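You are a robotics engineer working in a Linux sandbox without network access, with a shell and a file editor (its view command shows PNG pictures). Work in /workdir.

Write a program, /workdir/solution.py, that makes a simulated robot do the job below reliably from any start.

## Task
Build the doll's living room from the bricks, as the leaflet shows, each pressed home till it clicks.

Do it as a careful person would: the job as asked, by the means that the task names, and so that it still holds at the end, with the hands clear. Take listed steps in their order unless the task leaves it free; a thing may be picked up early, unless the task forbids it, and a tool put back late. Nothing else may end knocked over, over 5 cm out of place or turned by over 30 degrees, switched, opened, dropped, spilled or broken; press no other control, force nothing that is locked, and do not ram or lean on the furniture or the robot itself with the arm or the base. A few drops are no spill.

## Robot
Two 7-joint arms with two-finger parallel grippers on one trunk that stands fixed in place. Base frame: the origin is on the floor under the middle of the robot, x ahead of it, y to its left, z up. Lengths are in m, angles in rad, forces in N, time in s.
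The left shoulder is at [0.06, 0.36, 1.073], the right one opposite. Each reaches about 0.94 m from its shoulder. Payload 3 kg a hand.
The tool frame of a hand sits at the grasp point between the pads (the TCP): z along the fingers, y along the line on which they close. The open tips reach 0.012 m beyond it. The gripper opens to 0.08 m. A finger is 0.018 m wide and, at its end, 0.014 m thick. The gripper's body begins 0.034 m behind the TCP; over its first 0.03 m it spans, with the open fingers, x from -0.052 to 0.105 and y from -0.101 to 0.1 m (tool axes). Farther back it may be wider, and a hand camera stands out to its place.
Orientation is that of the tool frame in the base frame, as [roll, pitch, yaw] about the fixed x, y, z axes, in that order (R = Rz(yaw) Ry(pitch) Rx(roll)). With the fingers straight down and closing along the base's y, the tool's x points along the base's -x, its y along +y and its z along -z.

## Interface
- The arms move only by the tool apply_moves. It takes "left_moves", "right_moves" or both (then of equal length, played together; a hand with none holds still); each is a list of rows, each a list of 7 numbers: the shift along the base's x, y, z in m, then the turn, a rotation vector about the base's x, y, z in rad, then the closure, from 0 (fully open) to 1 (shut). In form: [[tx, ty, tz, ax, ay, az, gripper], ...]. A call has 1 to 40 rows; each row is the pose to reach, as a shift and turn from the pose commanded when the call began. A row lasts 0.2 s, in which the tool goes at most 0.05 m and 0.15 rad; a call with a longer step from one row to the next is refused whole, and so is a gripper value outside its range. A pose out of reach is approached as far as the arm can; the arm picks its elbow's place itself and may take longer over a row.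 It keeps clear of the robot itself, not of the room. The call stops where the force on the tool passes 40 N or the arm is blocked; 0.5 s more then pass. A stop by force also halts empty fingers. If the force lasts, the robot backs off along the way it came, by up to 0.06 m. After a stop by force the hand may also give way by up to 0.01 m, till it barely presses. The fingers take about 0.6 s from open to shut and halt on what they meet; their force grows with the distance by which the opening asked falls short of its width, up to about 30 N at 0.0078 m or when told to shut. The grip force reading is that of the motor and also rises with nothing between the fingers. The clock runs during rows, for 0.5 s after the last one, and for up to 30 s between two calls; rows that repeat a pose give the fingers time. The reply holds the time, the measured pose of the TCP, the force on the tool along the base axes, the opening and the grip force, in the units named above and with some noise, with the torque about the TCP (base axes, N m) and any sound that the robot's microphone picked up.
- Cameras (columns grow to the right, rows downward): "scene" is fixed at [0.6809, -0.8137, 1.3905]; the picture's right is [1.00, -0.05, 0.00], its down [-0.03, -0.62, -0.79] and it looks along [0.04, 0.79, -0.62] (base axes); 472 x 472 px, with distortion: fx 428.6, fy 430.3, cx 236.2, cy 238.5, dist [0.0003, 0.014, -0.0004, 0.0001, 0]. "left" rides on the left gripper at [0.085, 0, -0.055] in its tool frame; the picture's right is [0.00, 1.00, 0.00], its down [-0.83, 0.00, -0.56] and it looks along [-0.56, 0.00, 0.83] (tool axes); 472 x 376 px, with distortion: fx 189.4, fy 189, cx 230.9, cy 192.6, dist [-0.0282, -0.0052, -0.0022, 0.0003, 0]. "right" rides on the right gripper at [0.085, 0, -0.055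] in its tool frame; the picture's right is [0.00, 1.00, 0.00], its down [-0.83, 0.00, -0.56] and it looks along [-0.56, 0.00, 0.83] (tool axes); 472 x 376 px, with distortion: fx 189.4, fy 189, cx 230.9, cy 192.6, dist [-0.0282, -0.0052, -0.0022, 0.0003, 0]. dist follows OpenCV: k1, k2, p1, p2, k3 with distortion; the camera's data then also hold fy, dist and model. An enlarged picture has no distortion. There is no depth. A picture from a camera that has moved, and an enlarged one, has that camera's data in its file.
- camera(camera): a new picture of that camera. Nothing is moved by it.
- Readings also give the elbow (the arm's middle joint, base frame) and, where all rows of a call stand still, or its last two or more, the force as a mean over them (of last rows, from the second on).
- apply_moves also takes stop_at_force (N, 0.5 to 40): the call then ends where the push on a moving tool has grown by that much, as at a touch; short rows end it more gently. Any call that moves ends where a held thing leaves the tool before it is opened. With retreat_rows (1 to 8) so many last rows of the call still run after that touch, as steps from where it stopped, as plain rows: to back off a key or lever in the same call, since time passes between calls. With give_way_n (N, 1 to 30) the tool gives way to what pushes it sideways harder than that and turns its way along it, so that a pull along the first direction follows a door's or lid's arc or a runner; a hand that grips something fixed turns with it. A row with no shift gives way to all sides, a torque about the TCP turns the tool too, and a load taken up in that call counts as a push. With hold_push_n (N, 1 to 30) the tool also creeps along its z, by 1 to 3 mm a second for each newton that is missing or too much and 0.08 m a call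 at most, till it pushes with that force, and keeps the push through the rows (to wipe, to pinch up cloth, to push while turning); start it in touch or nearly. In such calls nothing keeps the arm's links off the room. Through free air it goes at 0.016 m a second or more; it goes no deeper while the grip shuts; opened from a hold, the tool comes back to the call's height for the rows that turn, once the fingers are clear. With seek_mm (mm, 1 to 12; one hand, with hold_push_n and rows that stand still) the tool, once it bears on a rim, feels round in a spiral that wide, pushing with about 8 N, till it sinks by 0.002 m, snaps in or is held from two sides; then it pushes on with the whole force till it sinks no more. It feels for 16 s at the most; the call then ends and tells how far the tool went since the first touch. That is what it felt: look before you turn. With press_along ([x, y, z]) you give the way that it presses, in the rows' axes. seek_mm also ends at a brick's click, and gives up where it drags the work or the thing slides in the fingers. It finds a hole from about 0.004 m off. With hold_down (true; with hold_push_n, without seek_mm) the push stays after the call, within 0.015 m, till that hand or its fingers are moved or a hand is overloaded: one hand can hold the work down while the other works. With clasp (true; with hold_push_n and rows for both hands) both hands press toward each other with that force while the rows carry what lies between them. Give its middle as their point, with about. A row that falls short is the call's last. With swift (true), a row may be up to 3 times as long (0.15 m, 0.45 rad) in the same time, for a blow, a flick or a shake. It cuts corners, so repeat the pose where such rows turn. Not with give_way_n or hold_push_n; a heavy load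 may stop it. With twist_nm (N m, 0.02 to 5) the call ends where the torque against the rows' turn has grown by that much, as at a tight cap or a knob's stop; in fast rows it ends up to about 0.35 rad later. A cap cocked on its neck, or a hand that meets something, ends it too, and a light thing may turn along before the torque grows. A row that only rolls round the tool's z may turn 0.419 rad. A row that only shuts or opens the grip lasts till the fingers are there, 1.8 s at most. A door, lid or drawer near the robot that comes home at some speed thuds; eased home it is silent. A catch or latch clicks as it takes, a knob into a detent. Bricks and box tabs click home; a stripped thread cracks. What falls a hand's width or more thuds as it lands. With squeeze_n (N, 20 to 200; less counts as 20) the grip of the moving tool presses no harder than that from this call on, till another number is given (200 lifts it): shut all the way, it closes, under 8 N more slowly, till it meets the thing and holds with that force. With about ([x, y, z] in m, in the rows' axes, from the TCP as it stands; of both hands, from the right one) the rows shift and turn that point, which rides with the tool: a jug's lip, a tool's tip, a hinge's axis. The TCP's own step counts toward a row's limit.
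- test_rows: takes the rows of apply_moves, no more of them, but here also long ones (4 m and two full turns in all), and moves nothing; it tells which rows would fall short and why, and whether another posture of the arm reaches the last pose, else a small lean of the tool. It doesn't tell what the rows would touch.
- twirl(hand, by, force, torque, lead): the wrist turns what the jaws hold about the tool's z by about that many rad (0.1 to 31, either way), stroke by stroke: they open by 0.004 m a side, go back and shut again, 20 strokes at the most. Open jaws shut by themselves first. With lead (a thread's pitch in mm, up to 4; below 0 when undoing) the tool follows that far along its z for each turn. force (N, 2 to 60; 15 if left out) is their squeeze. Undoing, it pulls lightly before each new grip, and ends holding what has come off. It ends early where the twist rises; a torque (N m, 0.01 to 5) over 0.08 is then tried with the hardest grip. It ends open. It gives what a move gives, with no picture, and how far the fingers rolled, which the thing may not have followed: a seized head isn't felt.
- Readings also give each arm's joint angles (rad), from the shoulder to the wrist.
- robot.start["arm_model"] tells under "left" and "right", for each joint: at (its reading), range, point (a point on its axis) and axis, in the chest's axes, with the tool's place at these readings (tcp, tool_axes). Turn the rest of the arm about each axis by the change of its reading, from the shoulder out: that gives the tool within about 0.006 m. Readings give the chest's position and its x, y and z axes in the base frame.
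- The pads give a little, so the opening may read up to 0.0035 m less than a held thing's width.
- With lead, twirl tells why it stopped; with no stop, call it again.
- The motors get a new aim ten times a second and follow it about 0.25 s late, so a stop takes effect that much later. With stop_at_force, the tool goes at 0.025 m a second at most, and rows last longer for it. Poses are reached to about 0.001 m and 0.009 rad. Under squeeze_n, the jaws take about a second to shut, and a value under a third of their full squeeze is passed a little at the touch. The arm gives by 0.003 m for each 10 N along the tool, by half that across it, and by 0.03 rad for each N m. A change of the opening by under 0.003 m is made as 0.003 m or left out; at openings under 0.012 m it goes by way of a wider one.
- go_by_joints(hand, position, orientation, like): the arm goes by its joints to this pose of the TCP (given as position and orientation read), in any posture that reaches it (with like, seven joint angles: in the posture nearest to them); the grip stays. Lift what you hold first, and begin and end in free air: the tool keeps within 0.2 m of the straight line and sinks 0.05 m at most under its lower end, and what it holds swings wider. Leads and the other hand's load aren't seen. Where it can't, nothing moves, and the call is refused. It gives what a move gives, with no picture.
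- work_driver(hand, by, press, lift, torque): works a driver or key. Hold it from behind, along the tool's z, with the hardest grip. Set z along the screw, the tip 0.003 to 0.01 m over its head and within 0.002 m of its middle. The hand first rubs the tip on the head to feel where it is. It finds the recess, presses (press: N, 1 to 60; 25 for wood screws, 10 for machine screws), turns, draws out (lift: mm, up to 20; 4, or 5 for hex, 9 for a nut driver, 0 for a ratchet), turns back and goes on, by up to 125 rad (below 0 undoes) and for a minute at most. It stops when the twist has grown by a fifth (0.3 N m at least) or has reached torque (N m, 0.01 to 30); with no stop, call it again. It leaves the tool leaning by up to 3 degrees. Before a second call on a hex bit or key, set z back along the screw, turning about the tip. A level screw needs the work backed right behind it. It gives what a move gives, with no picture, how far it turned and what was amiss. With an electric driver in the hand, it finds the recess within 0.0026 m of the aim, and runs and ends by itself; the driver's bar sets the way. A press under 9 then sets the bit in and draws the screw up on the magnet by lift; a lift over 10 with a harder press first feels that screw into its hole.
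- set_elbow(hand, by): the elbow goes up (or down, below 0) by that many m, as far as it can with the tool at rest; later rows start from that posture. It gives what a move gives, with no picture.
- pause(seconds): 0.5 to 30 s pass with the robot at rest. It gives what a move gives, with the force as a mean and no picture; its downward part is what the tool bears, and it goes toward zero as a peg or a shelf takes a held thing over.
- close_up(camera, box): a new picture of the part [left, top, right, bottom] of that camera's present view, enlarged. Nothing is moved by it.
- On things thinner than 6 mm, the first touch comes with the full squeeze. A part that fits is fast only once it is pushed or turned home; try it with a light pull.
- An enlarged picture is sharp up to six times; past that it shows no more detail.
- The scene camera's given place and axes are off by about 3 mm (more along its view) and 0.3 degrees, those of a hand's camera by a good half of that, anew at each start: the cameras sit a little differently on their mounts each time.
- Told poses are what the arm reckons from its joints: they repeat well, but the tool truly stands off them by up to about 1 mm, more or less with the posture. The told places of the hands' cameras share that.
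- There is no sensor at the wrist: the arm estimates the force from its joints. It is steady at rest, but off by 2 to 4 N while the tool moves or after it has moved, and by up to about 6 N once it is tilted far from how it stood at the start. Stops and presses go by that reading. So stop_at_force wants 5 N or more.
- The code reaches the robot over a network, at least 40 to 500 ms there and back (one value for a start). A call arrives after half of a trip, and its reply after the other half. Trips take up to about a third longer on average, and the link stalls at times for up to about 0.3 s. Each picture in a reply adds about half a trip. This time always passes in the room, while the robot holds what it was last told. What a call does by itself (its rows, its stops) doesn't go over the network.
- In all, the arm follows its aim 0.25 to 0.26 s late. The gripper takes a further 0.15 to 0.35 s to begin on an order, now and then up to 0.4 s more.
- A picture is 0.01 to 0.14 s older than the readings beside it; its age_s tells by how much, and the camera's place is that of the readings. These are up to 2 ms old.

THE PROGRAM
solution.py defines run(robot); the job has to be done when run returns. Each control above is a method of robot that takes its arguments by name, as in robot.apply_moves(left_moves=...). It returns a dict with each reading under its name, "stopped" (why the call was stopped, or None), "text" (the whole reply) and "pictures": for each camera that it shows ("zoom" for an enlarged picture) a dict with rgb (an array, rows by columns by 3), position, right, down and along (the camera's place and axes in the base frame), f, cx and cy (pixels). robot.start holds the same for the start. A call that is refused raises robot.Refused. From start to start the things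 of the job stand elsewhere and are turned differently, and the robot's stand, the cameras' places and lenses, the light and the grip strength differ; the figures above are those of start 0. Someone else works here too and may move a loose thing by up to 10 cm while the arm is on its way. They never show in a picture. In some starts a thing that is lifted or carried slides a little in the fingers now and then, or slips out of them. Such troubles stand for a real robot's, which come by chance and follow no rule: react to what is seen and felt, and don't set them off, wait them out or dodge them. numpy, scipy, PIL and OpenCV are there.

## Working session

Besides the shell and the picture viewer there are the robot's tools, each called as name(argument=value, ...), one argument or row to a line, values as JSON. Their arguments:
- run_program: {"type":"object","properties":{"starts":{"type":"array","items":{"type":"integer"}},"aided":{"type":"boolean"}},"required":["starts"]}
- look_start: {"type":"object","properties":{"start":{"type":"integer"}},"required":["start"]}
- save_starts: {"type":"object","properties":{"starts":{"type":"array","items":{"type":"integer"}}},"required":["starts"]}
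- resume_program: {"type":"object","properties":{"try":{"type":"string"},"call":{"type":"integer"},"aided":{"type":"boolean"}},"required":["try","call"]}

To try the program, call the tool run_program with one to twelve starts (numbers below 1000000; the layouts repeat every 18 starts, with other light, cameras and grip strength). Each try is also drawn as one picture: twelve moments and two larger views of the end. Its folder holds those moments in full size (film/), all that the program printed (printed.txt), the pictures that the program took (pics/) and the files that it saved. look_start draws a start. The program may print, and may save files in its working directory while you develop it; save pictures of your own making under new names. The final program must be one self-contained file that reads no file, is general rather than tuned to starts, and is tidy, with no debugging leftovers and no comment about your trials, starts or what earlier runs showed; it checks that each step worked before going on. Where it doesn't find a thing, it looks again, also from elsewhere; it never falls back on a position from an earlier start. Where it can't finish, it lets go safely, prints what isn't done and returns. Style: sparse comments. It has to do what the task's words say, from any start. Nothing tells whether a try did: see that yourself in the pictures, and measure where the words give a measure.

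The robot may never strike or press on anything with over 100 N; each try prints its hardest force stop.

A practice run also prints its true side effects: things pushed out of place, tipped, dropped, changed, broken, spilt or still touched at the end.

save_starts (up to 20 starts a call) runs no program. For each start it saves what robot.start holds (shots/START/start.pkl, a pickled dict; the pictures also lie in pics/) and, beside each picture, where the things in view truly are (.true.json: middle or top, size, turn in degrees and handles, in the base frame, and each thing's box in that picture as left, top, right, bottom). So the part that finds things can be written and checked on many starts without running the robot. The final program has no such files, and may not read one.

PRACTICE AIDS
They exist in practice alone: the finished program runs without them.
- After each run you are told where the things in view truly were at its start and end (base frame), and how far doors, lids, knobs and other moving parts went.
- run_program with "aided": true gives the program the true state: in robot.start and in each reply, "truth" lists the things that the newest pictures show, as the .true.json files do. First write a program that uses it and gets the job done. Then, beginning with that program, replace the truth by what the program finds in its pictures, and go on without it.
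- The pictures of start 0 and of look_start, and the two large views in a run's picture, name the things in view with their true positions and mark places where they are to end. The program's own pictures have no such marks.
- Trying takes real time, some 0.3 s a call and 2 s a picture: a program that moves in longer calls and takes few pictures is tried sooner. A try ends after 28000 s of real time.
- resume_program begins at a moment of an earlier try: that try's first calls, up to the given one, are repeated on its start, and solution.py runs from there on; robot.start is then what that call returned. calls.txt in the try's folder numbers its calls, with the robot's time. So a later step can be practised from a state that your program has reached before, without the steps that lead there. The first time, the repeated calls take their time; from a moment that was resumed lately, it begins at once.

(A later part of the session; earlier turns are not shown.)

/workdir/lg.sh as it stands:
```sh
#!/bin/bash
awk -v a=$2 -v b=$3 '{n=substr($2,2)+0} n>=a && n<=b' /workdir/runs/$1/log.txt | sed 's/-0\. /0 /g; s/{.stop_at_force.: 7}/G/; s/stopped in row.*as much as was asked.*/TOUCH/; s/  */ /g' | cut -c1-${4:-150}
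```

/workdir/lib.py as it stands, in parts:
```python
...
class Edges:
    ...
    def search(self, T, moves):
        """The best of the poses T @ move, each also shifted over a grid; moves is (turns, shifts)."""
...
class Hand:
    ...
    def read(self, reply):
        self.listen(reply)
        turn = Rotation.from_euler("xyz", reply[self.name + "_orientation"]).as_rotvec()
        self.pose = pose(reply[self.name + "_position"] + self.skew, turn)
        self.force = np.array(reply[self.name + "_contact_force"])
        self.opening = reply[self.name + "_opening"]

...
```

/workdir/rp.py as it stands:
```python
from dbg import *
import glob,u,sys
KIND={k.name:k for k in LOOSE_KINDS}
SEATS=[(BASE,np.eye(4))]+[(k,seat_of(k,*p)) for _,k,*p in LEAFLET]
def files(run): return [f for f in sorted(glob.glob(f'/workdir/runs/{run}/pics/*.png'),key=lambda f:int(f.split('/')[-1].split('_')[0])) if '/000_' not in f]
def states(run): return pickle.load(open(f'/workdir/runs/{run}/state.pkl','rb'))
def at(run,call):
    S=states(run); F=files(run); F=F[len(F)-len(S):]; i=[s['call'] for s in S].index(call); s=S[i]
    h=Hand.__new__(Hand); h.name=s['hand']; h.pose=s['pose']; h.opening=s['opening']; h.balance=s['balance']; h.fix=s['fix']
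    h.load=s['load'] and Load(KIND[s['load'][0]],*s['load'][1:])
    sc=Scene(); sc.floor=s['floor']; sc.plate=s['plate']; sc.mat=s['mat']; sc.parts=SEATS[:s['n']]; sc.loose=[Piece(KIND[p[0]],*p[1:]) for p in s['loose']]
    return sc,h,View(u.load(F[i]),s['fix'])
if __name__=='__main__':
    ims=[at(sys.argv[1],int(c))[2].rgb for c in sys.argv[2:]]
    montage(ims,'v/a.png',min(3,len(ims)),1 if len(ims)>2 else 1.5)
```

View /workdir/v/all.png

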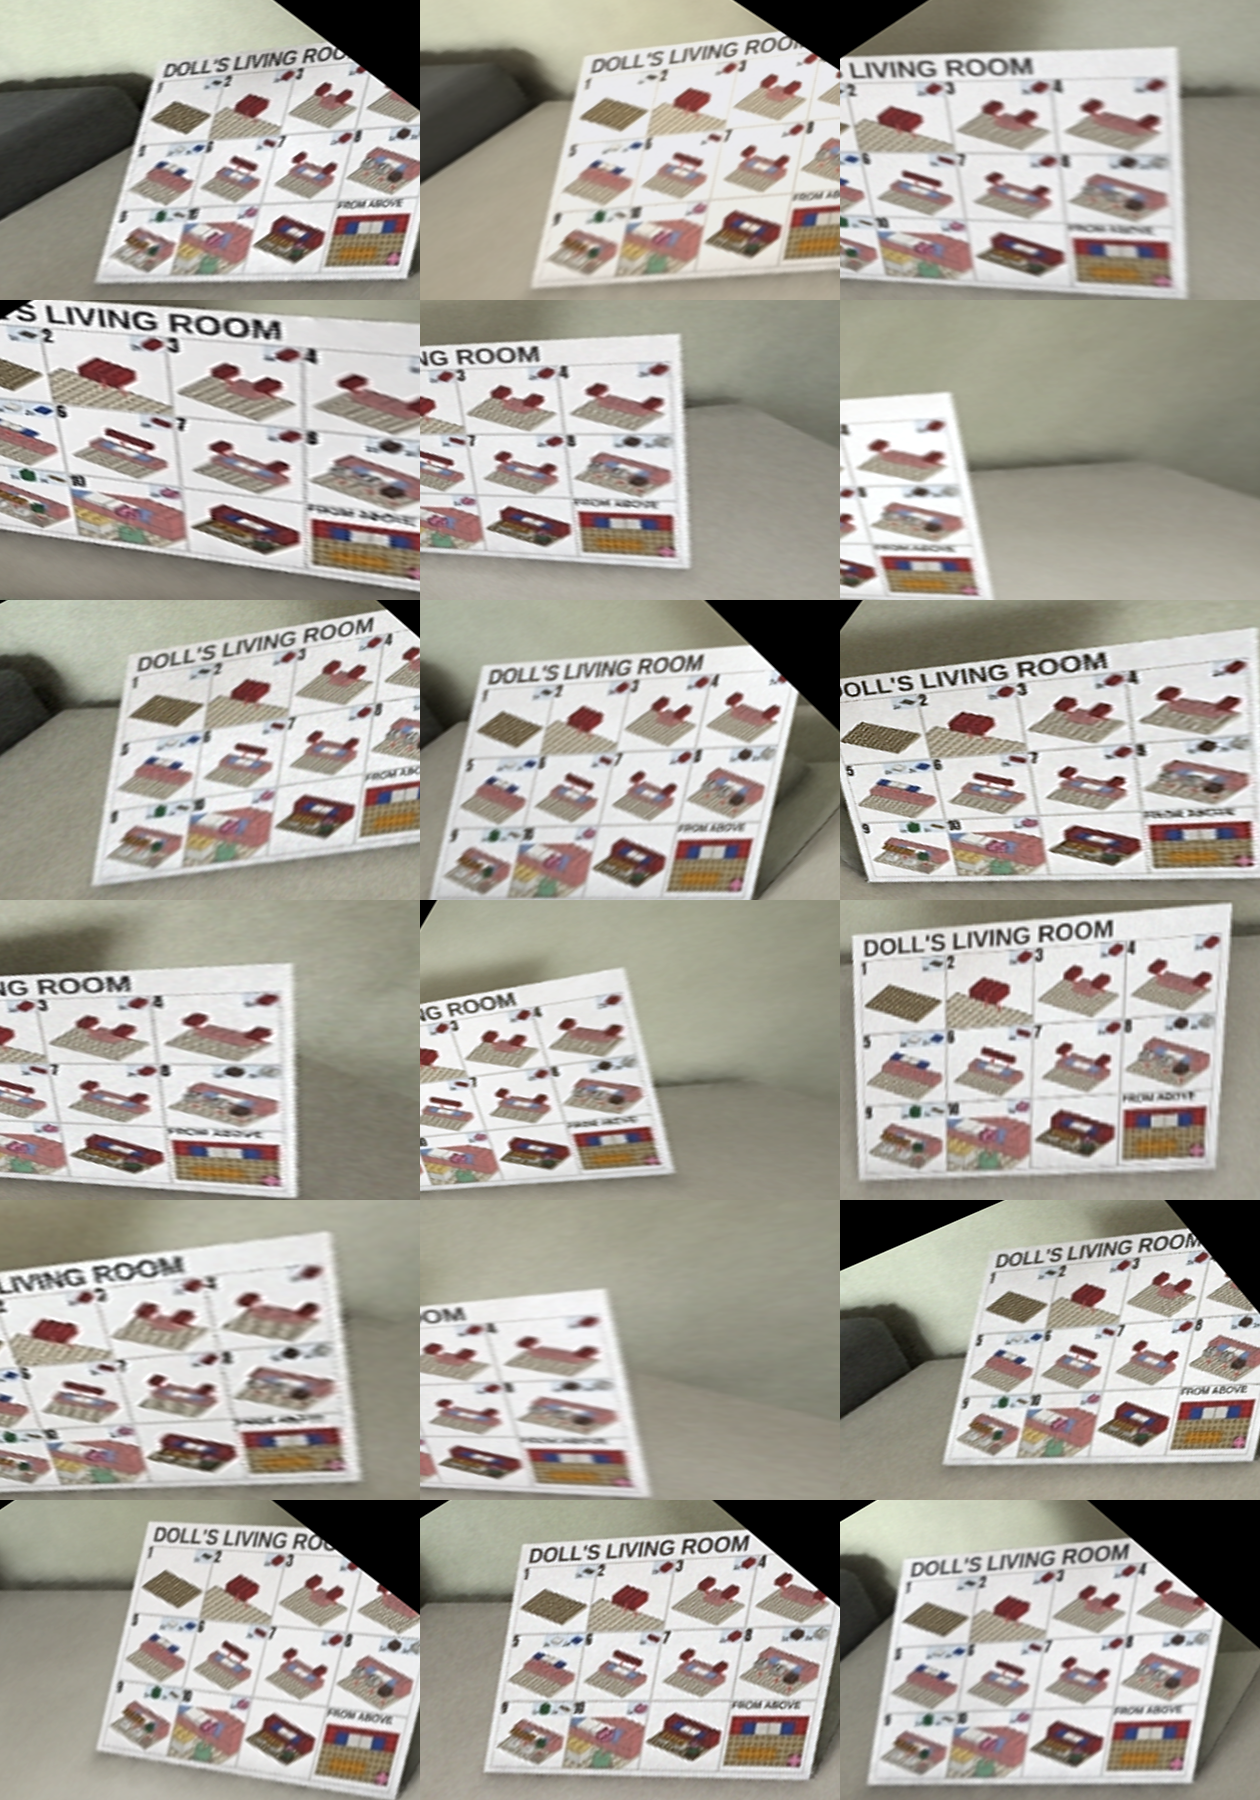

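```bash
cd /workdir && for r in 009_start11 010_start0 010_start5 010_start10 010_start11; do echo == $r; cat runs/$r/printed.txt | cut -c1-300 | head -20; ls runs/$r/pics | wc -l; done; python3 brief.py 010_start5 010_start11 010_start10 | cut -c1-330; cat t9.py
```

```text
== 009_start11
 in build
    self.persist(self.add, *self.todo[0])
    ~~~~~~~~~~~~^^^^^^^^^^^^^^^^^^^^^^^^^
  File "solution.py", line 1269, in persist
    return step(*arguments)
  File "solution.py", line 1336, in g
    v = f(self, *a, **k)
  File "solution.py", line 1252, in add
    return self.place(hand, seat)
           ~~~~~~~~~~^^^^^^^^^^^^
  File "solution.py", line 1336, in g
    v = f(self, *a, **k)
  File "solution.py", line 1243, in place
    raise RuntimeError("no click")
RuntimeError: no click

sim 150 real 362
46
== 010_start0
not built: []
sim 1153 real 2448
328
== 010_start5
trying again: the plate is out of reach
trying again: the plate is out of reach
trying again: the plate is out of reach
trying again: the plate is out of reach
trying again: the plate is out of reach
stopped: the plate is out of reach
not built: ['brown 2x2 brick', 'white 2x2 brick', 'white 2x2 brick', 'orange 2x6 plate', 'green round brick', 'pink round plate']
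sim 647 real 1390
236
== 010_start10
trying again: the base plate is not felt where it was seen
trying again: the base plate has moved
trying again: the base plate is not felt where it was seen
trying again: the base plate is not felt where it was seen
trying again: the base plate is not felt where it was seen
trying again: the base plate is not felt where it was seen
trying again: the base plate is not felt where it was seen
stopped: the base plate is not felt where it was seen
not built: ['red 2x3 brick', 'red 2x3 brick', 'red 2x3 brick', 'red 2x3 brick', 'red 2x3 brick', 'red 2x3 brick', 'white tile', 'white tile', 'blue tile', 'blue tile', 'red 1x4 brick', 'red 1x4 brick', 'red 2x3 brick', 'red 2x3 brick', 'brown 2x2 brick', 'white 2x2 brick', 'white 2x2 brick', 'orange
sim 227 real 254
62
== 010_start11
 in build
    self.persist(self.add, *self.todo[0])
    ~~~~~~~~~~~~^^^^^^^^^^^^^^^^^^^^^^^^^
  File "solution.py", line 1288, in persist
    return step(*arguments)
  File "solution.py", line 1355, in g
    v = f(self, *a, **k)
  File "solution.py", line 1271, in add
    return self.place(hand, seat)
           ~~~~~~~~~~^^^^^^^^^^^^
  File "solution.py", line 1355, in g
    v = f(self, *a, **k)
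  File "solution.py", line 1262, in place
    raise RuntimeError("no click")
RuntimeError: no click

sim 200 real 525
58
010_start5
<search_plate #2> zzzzzz
#29 0 red 2x3 brick <slide_plate [-0.08  0.04 #29> L z  P[30.9/2 30.6/8 30.5/16 26.3/16! 26.3/1 ] zS[0.05 -0.35 -0.33 | -0.10 -0.01 0.13] 
#58 1 red 2x3 brick R zplate:0.62#70 zzzz  P[31.3/1 29.9/8 29.5/16 26.8/20! 26.8/3 ] zS[-0.05 -0.59 -0.30 | -0.63 0.10 0.02] 
#87 2 red 2x3 brick R plate:0.74#95 zzzzz  P[31.3/1 31.2/10 31.1/17 27.0/17! 26.9/1 ] zS[-0.11 -0.55 -0.27 | -0.47 0.05 -0.06] 
#115 3 red 2x3 brick L zzzzz  P[29.3/2 28.8/8 28.2/16 25.5/18! 25.6/1 ] zS[0.07 -0.33 -0.23 | -0.21 -0.22 0.15] 
#144 4 red 2x3 brick L zzz  P[32.4/2 31.0/8 30.9/17 27.0/16! 27.0/4 ] zS[0.07 -0.32 -0.29 | 0.03 0.04 0.16] 
#167 5 red 2x3 brick R plate:0.63#176 zz  P[33.4/-0 31.4/5 30.9/14 28.1/16! 28.5/-1 ] zS[-0.11 -0.46 -0.17 | -0.49 0.24 -0.12] 
#189 6 white tile R zzzzz  P[45.9/1 44.8/7 42.3/11 42.2/17 42.5/1 ] zS[-0.11 0.62 1.25 | 0.17 0.37 -0.08]   P[48.4/1 45.0/3 44.4/11! 44.5/2 ] zS[-0.11 0.64 0.90 | -0.14 0.36 -0.19] 
#226 7 white tile R zz  P[47.1/-1 45.2/5 42.7/10 42.4/16! 42.7/1 ] zS[-0.13 0.83 0.75 | 1.03 0.68 -0.24] 
#247 8 blue tile L zzzzz  P[43.9/0 43.2/6 42.2/14 42.1/18 42.4/2 ] zS[0.09 0.42 2.69 | -0.52 -0.46 0.08]   P[48.3/1 46.7/5 44.6/10! 44.9/2 ] zS[0.02 0.65 0.76 | -0.64 0.07 -0.17] 
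#284 9 blue tile L zzzzz  P[45.7/0 43.6/5 42.0/11 41.9/16 42.3/4 ] zS[0.12 0.12 1.84 | -0.14 -0.58 0.01]   P[48.5/3 46.4/8 44.9/11! 46.0/2 ] zS[0.09 0.07 0.54 | -0.78 0.05 -0.06] 
#321 10 red 1x4 brick L zzzz  P[51.0/1 49.2/8 48.7/13 45.8/17! 45.8/3 ] zS[-0.28 -0.19 0.03 | -0.20 0.78 -0.07] 
#346 11 red 1x4 brick L zzz  P[50.2/0 48.7/6 46.2/10 45.7/18! 45.7/1 ] zS[-0.18 -0.36 -0.30 | -0.15 0.58 0.17] 
#369 12 red 2x3 brick L(lean) <put_down #374> L zzzzz  P[50.0/2 49.3/7 48.8/15 46.1/20! 46.1/4 ] zS[0.06 -0.21 -0.32 | 0.13 -0.09 0.07] 
#407 13 red 2x3 brick R plate:0.65#416 zz  P[51.5/2 49.9/7 49.4/13 46.9/19! 46.9/1 ] zS[-0.08 -0.44 -0.32 | -0.05 0.25 0.05] 
#429 14 brown 2x2 brick plate:0.73#435 plate:0.74#438 plate:0.66#441 <slide_plate [ 0.16 -0.08 #447> <<slide_plate the plate is out of reach #447>> <recover #447> 
#447 14 brown 2x2 brick <slide_plate [ 0.16 -0.08 #447> <<slide_plate the plate is out of reach #447>> <recover #447> 
#447 14 brown 2x2 brick <slide_plate [ 0.16 -0.08 #447> <<slide_plate the plate is out of reach #447>> <recover #447> 
#447 14 brown 2x2 brick <slide_plate [ 0.16 -0.08 #447> <<slide_plate the plate is out of reach #447>> <recover #447> 
#447 14 brown 2x2 brick <slide_plate [ 0.16 -0.08 #447> <<slide_plate the plate is out of reach #447>> <recover #447> 
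#447 14 brown 2x2 brick <slide_plate [ 0.16 -0.08 #447> <<slide_plate the plate is out of reach #447>> 
010_start11
<search_plate #2> zzzzzz
#31 0 red 2x3 brick <slide_plate [-0.06 -0.02 #31> L z  P[31.5/-1 31.0/8 31.0/16 30.9/23 30.8/31 30.6/34 30.8/3 ] zS[0.04 -0.61 3.19 | -1.82 -0.16 0.01]   P[46.3/1 45.3/6 44.9/14 42.3/17! 42.3/1 ] zS[0.05 -0.64 -0.74 | 0.08 -0.30 -0.01] 
#70 1 red 2x3 brick R zzzzzplate:0.65#90   P[32.4/0 30.8/7 30.8/15 30.8/23 30.8/30 30.7/34 30.8/3 ] zS[0.50 2.29 3.77 | -0.96 0.10 -0.19]   P[46.5/2 46.4/9 46.4/17 46.4/25 46.4/34 46.5/2 ] zS[0.54 2.38 3.74 | -1.01 0.10 0.35] 
010_start10
<search_plate #2> zzz<<calibrate the base plate is not felt where it was seen #13>> <recover #13> zplate:0.28#17 <search_plate #17> plate:0.66#20 <<calibrate the base plate has moved #20>> <recover #20> zzzzzz<<calibrate the base plate is not felt where it was seen #43>> <recover #43> zzz<<calibrate the base plate is not felt wh
from rp import *
for c in (19,32):
    sc,h,v=at('009_start11',c); sc.loose=[]; t=time.time()
    sc.widen_mat(h,v); sh=sc.scan(h,v)
    print([(p.kind.name,np.round(p.T[:2,3],3).tolist()) for p in sc.loose],len(sh),time.time()-t)
sc,h,v=at('009_start11',85); h.look=lambda *a:v
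print(six(sc.see_seat(h,*SEATS[1])))
```

```bash
cd /workdir && python3 - <<'E'
import re,collections,numpy as np
D=collections.defaultdict(list)
for r in ['010_start0','010_start5','010_start11','010_start10']:
    for l in open(f'runs/{r}/log.txt'):
        m=re.search(r'fit (\w+) (.*?) \[.*\] ([\d.]+)',l)
        if m: D[m[1]+' '+m[2]].append(float(m[3]))
        m=re.search(r'identify => (.*?) -?\d+ -?\d+ -?\d+ z .* d (.*) ([\d.]+)',l)
        if m: D['id '+m[1]].append(float(m[3]))
for k in sorted(D): print('%-36s %3d'%(k,len(D[k])),np.percentile(D[k],[0,5,25,50,90]).round(2))
E
```

```text
id blue tile                          19 [0.88 0.91 0.96 1.   1.  ]
id brown 2x2 brick                     8 [0.67 0.68 0.75 0.9  0.93]
id green round brick                  19 [0.53 0.67 0.78 0.84 0.91]
id orange 2x6 plate                   12 [0.53 0.6  0.74 0.82 0.99]
id pink round plate                   28 [0.49 0.54 0.72 0.88 0.95]
id red 1x4 brick                      12 [0.64 0.65 0.72 0.77 0.96]
id red 2x3 brick                      65 [0.54 0.55 0.69 0.87 0.96]
id white 2x2 brick                    34 [0.44 0.51 0.6  0.77 0.97]
id white tile                         44 [0.03 0.17 0.44 0.75 0.99]
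see_load blue tile                    38 [0.79 0.85 0.89 0.92 0.97]
see_load brown 2x2 brick              12 [0.89 0.9  0.91 0.91 0.93]
see_load green round brick            12 [0.79 0.82 0.86 0.87 0.88]
see_load orange 2x6 plate              6 [0.92 0.92 0.93 0.93 0.96]
see_load pink round plate             10 [0.83 0.83 0.85 0.86 0.86]
see_load red 1x4 brick                42 [0.88 0.89 0.92 0.93 0.96]
see_load red 2x3 brick               168 [0.76 0.82 0.89 0.91 0.93]
see_load white 2x2 brick              25 [0.5  0.82 0.9  0.92 0.95]
see_load white tile                   38 [0.82 0.84 0.86 0.89 0.99]
see_seat base plate                   46 [0.88 0.91 0.92 0.94 0.96]
see_seat blue tile                     8 [0.98 0.98 0.99 1.   1.  ]
see_seat brown 2x2 brick               1 [0.95 0.95 0.95 0.95 0.95]
see_seat green round brick             1 [0.9 0.9 0.9 0.9 0.9]
see_seat orange 2x6 plate              1 [0.92 0.92 0.92 0.92 0.92]
see_seat pink round plate              1 [0.88 0.88 0.88 0.88 0.88]
see_seat red 1x4 brick                 4 [0.98 0.98 0.98 0.98 0.99]
see_seat red 2x3 brick                20 [0.91 0.91 0.93 0.95 0.98]
see_seat white 2x2 brick               3 [0.95 0.95 0.96 0.96 0.98]
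see_seat white tile                    7 [0.93 0.94 0.96 0.97 1.  ]
track_plate base plate               237 [0.28 0.75 0.9  0.93 0.98]
```

```bash
cd /workdir && ./lg.sh 010_start0 148 164 170 | grep -v -e misfit -e 'fit see_load' -e close_up; python3 - <<'E'
import re,numpy as np
np.set_printoptions(suppress=True,precision=2)
for run in ['010_start0','010_start5']:
    L=open(f'runs/{run}/log.txt').read().split('\n'); last={}; rows=[]
    for l in L:
        m=re.search(r'mv (\w) (\d+) \[(.*?)\] \[(.*?)\] -> \[(.*?)\] F \[(.*?)\]',l)
        if m:
            h=m[1]; d=np.array(m[3].split(),float); p=np.array(m[5].split(','),float)*1000; F=np.array(m[6].split(','),float)
            if h in last and np.linalg.norm(d)<3 and np.linalg.norm(d[:2])>0 and abs(F[2])<4 and 'stop' not in l: rows.append([*d,*(p-last[h]),int(m[2]),h=='l'])
            last[h]=p
    R=np.array(rows); print(run,len(R))
    for k in range(3):
        A=np.column_stack([R[:,k],np.ones(len(R))]); c=np.linalg.lstsq(A,R[:,3+k],rcond=None)[0]; print(k,c,np.std(R[:,3+k]-A@c),np.std(R[:,k]))
    print(R[:30])
E
```

```text
 287.8 #148 mv l 1 [-0.5 -0.2 -0.7] [ 0. -0.1 0.1] -> [0.7287, 0.0974, 0.8064] F [1.1, -1.0, -0.2] o 0.0467 29.9 
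 290.3 #149 mv l 8 [ -0.3 -0.4 -29.1] [0 0 0.] -> [0.7281, 0.0966, 0.7777] F [1.6, -0.4, -0.5] o 0.0467 29.9 G 
 290.3 #150 see_load => True [0.25 -0.11 0.49 | -0.02 -0.02 -0.07]
 290.3 #150 fit track_plate base plate [0.30 -0.02 0.37 | 0.01 0.11 -0.08] 0.93
 292.5 #151 mv l 1 [ 0.4 -0.9 -0.3] [0 0 -0.] -> [0.7279, 0.0951, 0.7778] F [1.4, -0.5, -0.5] o 0.0467 29.9 
 292.5 #152 see_load => True [0.26 -0.18 0.46 | -0.02 -0.02 -0.10]
 292.5 #152 fit track_plate base plate [-0.01 0.01 0.44 | 0.00 0.11 0.02] 0.95
 294.6 #153 mv l 1 [ 0.5 0.1 -0.2] [0 0 0.] -> [0.7288, 0.0953, 0.7766] F [1.1, -0.1, -0.2] o 0.0467 30.5 
 294.6 #154 see_load => True [0.26 -0.20 0.45 | -0.01 -0.02 -0.10]
 294.6 #154 fit track_plate base plate [-0.21 -0.14 0.16 | 0.01 0.12 -0.05] 0.95
 296.7 #155 mv l 1 [-0.5 0.1 0.7] [0 0 0.] -> [0.7277, 0.0954, 0.7777] F [1.1, 0.3, -0.3] o 0.0467 30.0 
 296.7 #156 see_load => True [0.27 -0.20 0.44 | -0.01 -0.03 -0.10]
 296.7 #156 fit track_plate base plate [0.20 0.20 0.34 | -0.00 0.13 -0.00] 0.95
 298.8 #157 mv l 1 [ 0.5 0.1 -0.6] [0 0 0.] -> [0.7292, 0.0965, 0.7772] F [0.8, 0.1, 0.3] o 0.0467 30.4 
 298.8 #158 see_load => True [0.27 -0.22 0.43 | -0.01 -0.03 -0.12]
 298.8 #158 fit track_plate base plate [-0.15 -0.22 0.13 | -0.00 0.12 0.03] 0.95
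 300.9 #159 mv l 1 [-0.6 -0.9 0.5] [0 0 0.] -> [0.7277, 0.0956, 0.7779] F [0.8, 0.4, 0.1] o 0.0467 29.9 
 300.9 #159 press (np.float64(0.0015000000000000005), 35.0)
 302.1 #160 mv l 1 [ 0. 0. -1.5] [0 0 0.] -> [0.7281, 0.0956, 0.7765] F [0.7, 0.3, 0.1] o 0.0467 29.9 
 304.1 #161 mv l 5 [-1. 0.4 -5.1] [0 0 0.] -> [0.7278, 0.0952, 0.7745] F [1.4, 0.8, 4.8] o 0.0467 30.3 
 306.0 #162 mv l 5 [-1. 0.4 -5.1] [0 0 0.] -> [0.7278, 0.0952, 0.774] F [0.2, 2.1, 13.0] o 0.0467 30.3 
 307.9 #163 mv l 5 [-1. 0.4 -5.1] [0 0 0.] -> [0.7279, 0.0954, 0.7718] F [1.5, 0.5, 16.7] o 0.0467 29.5 
 309.9 #164 mv l 5 [-1. 0.4 -5.1] [0 0 0.] -> [0.7279, 0.0953, 0.7716] F [0.8, 1.2, 23.7] o 0.0467 29.5 ['heard: click']
010_start0 92
0 [1.1  0.05] 0.44817495215808983 0.5945165308736516
1 [ 1.06 -0.04] 0.4443238797366868 0.887819273490868
2 [1.08 0.01] 0.49098273798959724 0.6182862466509599
[[-2.7  0.8  0.2 -2.4  0.3  0.7 14.   0. ]
 [ 2.2  0.9  0.2  2.7  0.6  0.5 14.   1. ]
 [ 0.   1.9 -1.1  0.4  2.3 -0.9  1.   1. ]
 [ 0.6  0.1  0.4  0.3  0.1  0.4  1.   1. ]
 [ 0.6  0.2  0.4  1.1  0.1  1.   1.   1. ]
 [-0.6  0.1 -0.6 -1.1  0.1 -0.9  1.   1. ]
 [ 0.4  0.   0.4  1.2 -0.1  1.   1.   1. ]
 [ 0.4 -1.3  0.6  1.2 -1.6  0.2  1.   0. ]
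 [ 0.4  1.6 -0.1  0.6  1.6  0.6  1.   0. ]
 [ 1.4 -0.5 -0.2  1.7 -0.1  0.3  1.   0. ]
 [-0.7  1.6  0.3 -1.1  0.9 -0.2  1.   0. ]
 [ 0.1  0.5  0.3  0.   0.   0.   1.   0. ]
 [ 0.1  0.4  0.4  0.1  1.1  1.   1.   0. ]
 [ 0.1 -0.7 -0.6  0.  -1.1 -1.1  1.   0. ]
 [ 0.1  0.4  0.5  0.2  1.1  1.4  1.   0. ]
 [-0.  -1.6  0.2  0.3 -1.5  0.   1.   1. ]
 [-0.5 -0.2 -0.7 -0.2  0.2 -1.3  1.   1. ]
 [ 0.4 -0.9 -0.3 -0.2 -1.5  0.1  1.   1. ]
 [ 0.5  0.1 -0.2  0.9  0.2 -1.2  1.   1. ]
 [-0.5  0.1  0.7 -1.1  0.1  1.1  1.   1. ]
 [ 0.5  0.1 -0.6  1.5  1.1 -0.5  1.   1. ]
 [-0.6 -0.9  0.5 -1.5 -0.9  0.7  1.   1. ]
 [-0.6 -1.1 -0.9  0.4 -1.1 -1.2  1.   0. ]
 [ 0.6  1.2  0.4  0.2  1.4  0.4  1.   0. ]
 [ 0.3 -0.4  0.2  0.9 -0.9 -0.2  1.   0. ]
 [ 0.3 -0.3  0.8  0.1  0.   1.2  1.   0. ]
 [ 0.2 -0.2 -0.3  0.   0.   0.   1.   0. ]
 [-0.1 -0.4  1.3 -0.1 -0.2  1.   1.   0. ]
 [ 0.2  2.8 -0.9  1.   2.1 -0.9  4.   0. ]
 [-0.7  0.3  0.7 -1.1  1.1  1.1  1.   0. ]]
010_start5 59
0 [1.27 0.02] 0.3712321589872719 0.6148128406857698
1 [ 1.05 -0.05] 0.44455615087795114 1.155300786839684
2 [ 1.29 -0.02] 0.3822378029683466 0.620394551553942
[[-2.1 -1.4 -0.2 -2.3 -1.1  0.  14.   0. ]
 [ 0.1 -0.3 -0.3  0.  -1.4  0.2  1.   1. ]
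 [-0.3 -2.4 -0.1 -0.7 -2.8  0.   1.   0. ]
 [-0.3 -0.6  0.2  0.  -0.1  0.   1.   0. ]
 [-0.1  1.6 -0.6 -0.6  0.9 -0.9  1.   0. ]
 [ 0.4  0.8  0.3  0.4  1.3  0.   1.   0. ]
 [-0.1 -0.6  0.5  0.5 -1.   1.   1.   0. ]
 [-0.6  0.4 -0.8 -1.3  0.5 -1.   1.   0. ]
 [-0.4 -0.9  0.5 -1.  -0.5  0.9  1.   0. ]
 [-0.6  2.2  0.2 -1.1  1.9 -0.1  4.   0. ]
 [ 0.3  0.3  0.3  1.1  0.2  0.1  1.   0. ]
 [-0.4 -0.1  0.5 -1.  -0.6  1.3  1.   0. ]
 [ 0.1  0.5 -1.   0.4  1.5 -1.4  1.   0. ]
 [-0.  -0.6  0.3 -0.3 -1.6  0.3  1.   0. ]
 [ 1.   2.3 -0.6  0.9  2.2 -1.   1.   1. ]
 [-0.4 -2.2 -0.1 -0.4 -2.3  0.2  4.   1. ]
 [ 0.3 -0.3 -0.2  0.2 -0.9  0.   1.   1. ]
 [-0.2  0.7 -0.1 -0.1  0.9 -0.2  1.   1. ]
 [ 0.2 -0.3 -0.3  0.   0.  -0.1  1.   1. ]
 [ 0.2 -0.3 -0.2  0.5 -1.  -0.9  1.   1. ]
 [-0.6  0.9  0.8 -0.4  1.5  1.   1.   1. ]
 [ 0.7 -1.8  0.8  0.7 -1.8  1.2  4.   1. ]
 [-0.2  0.3 -0.3  0.   0.  -1.1  1.   1. ]
 [-0.3 -2.7  0.3 -0.6 -3.   0.4  1.   0. ]
 [ 0.3  2.7 -0.6  0.4  2.6 -1.4  4.   0. ]
 [ 0.3 -0.1 -0.   0.7  0.5  0.   1.   0. ]
 [-0.3 -0.1  0.8  0.1  0.   0.4  1.   0. ]
 [-0.4 -0.   0.6 -0.7 -0.6  1.2  1.   0. ]
 [ 0.5  0.4 -0.5  0.   1.1 -0.8  1.   0. ]
 [ 0.2 -1.2  0.2  0.8 -1.   0.5  1.   0. ]]
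```

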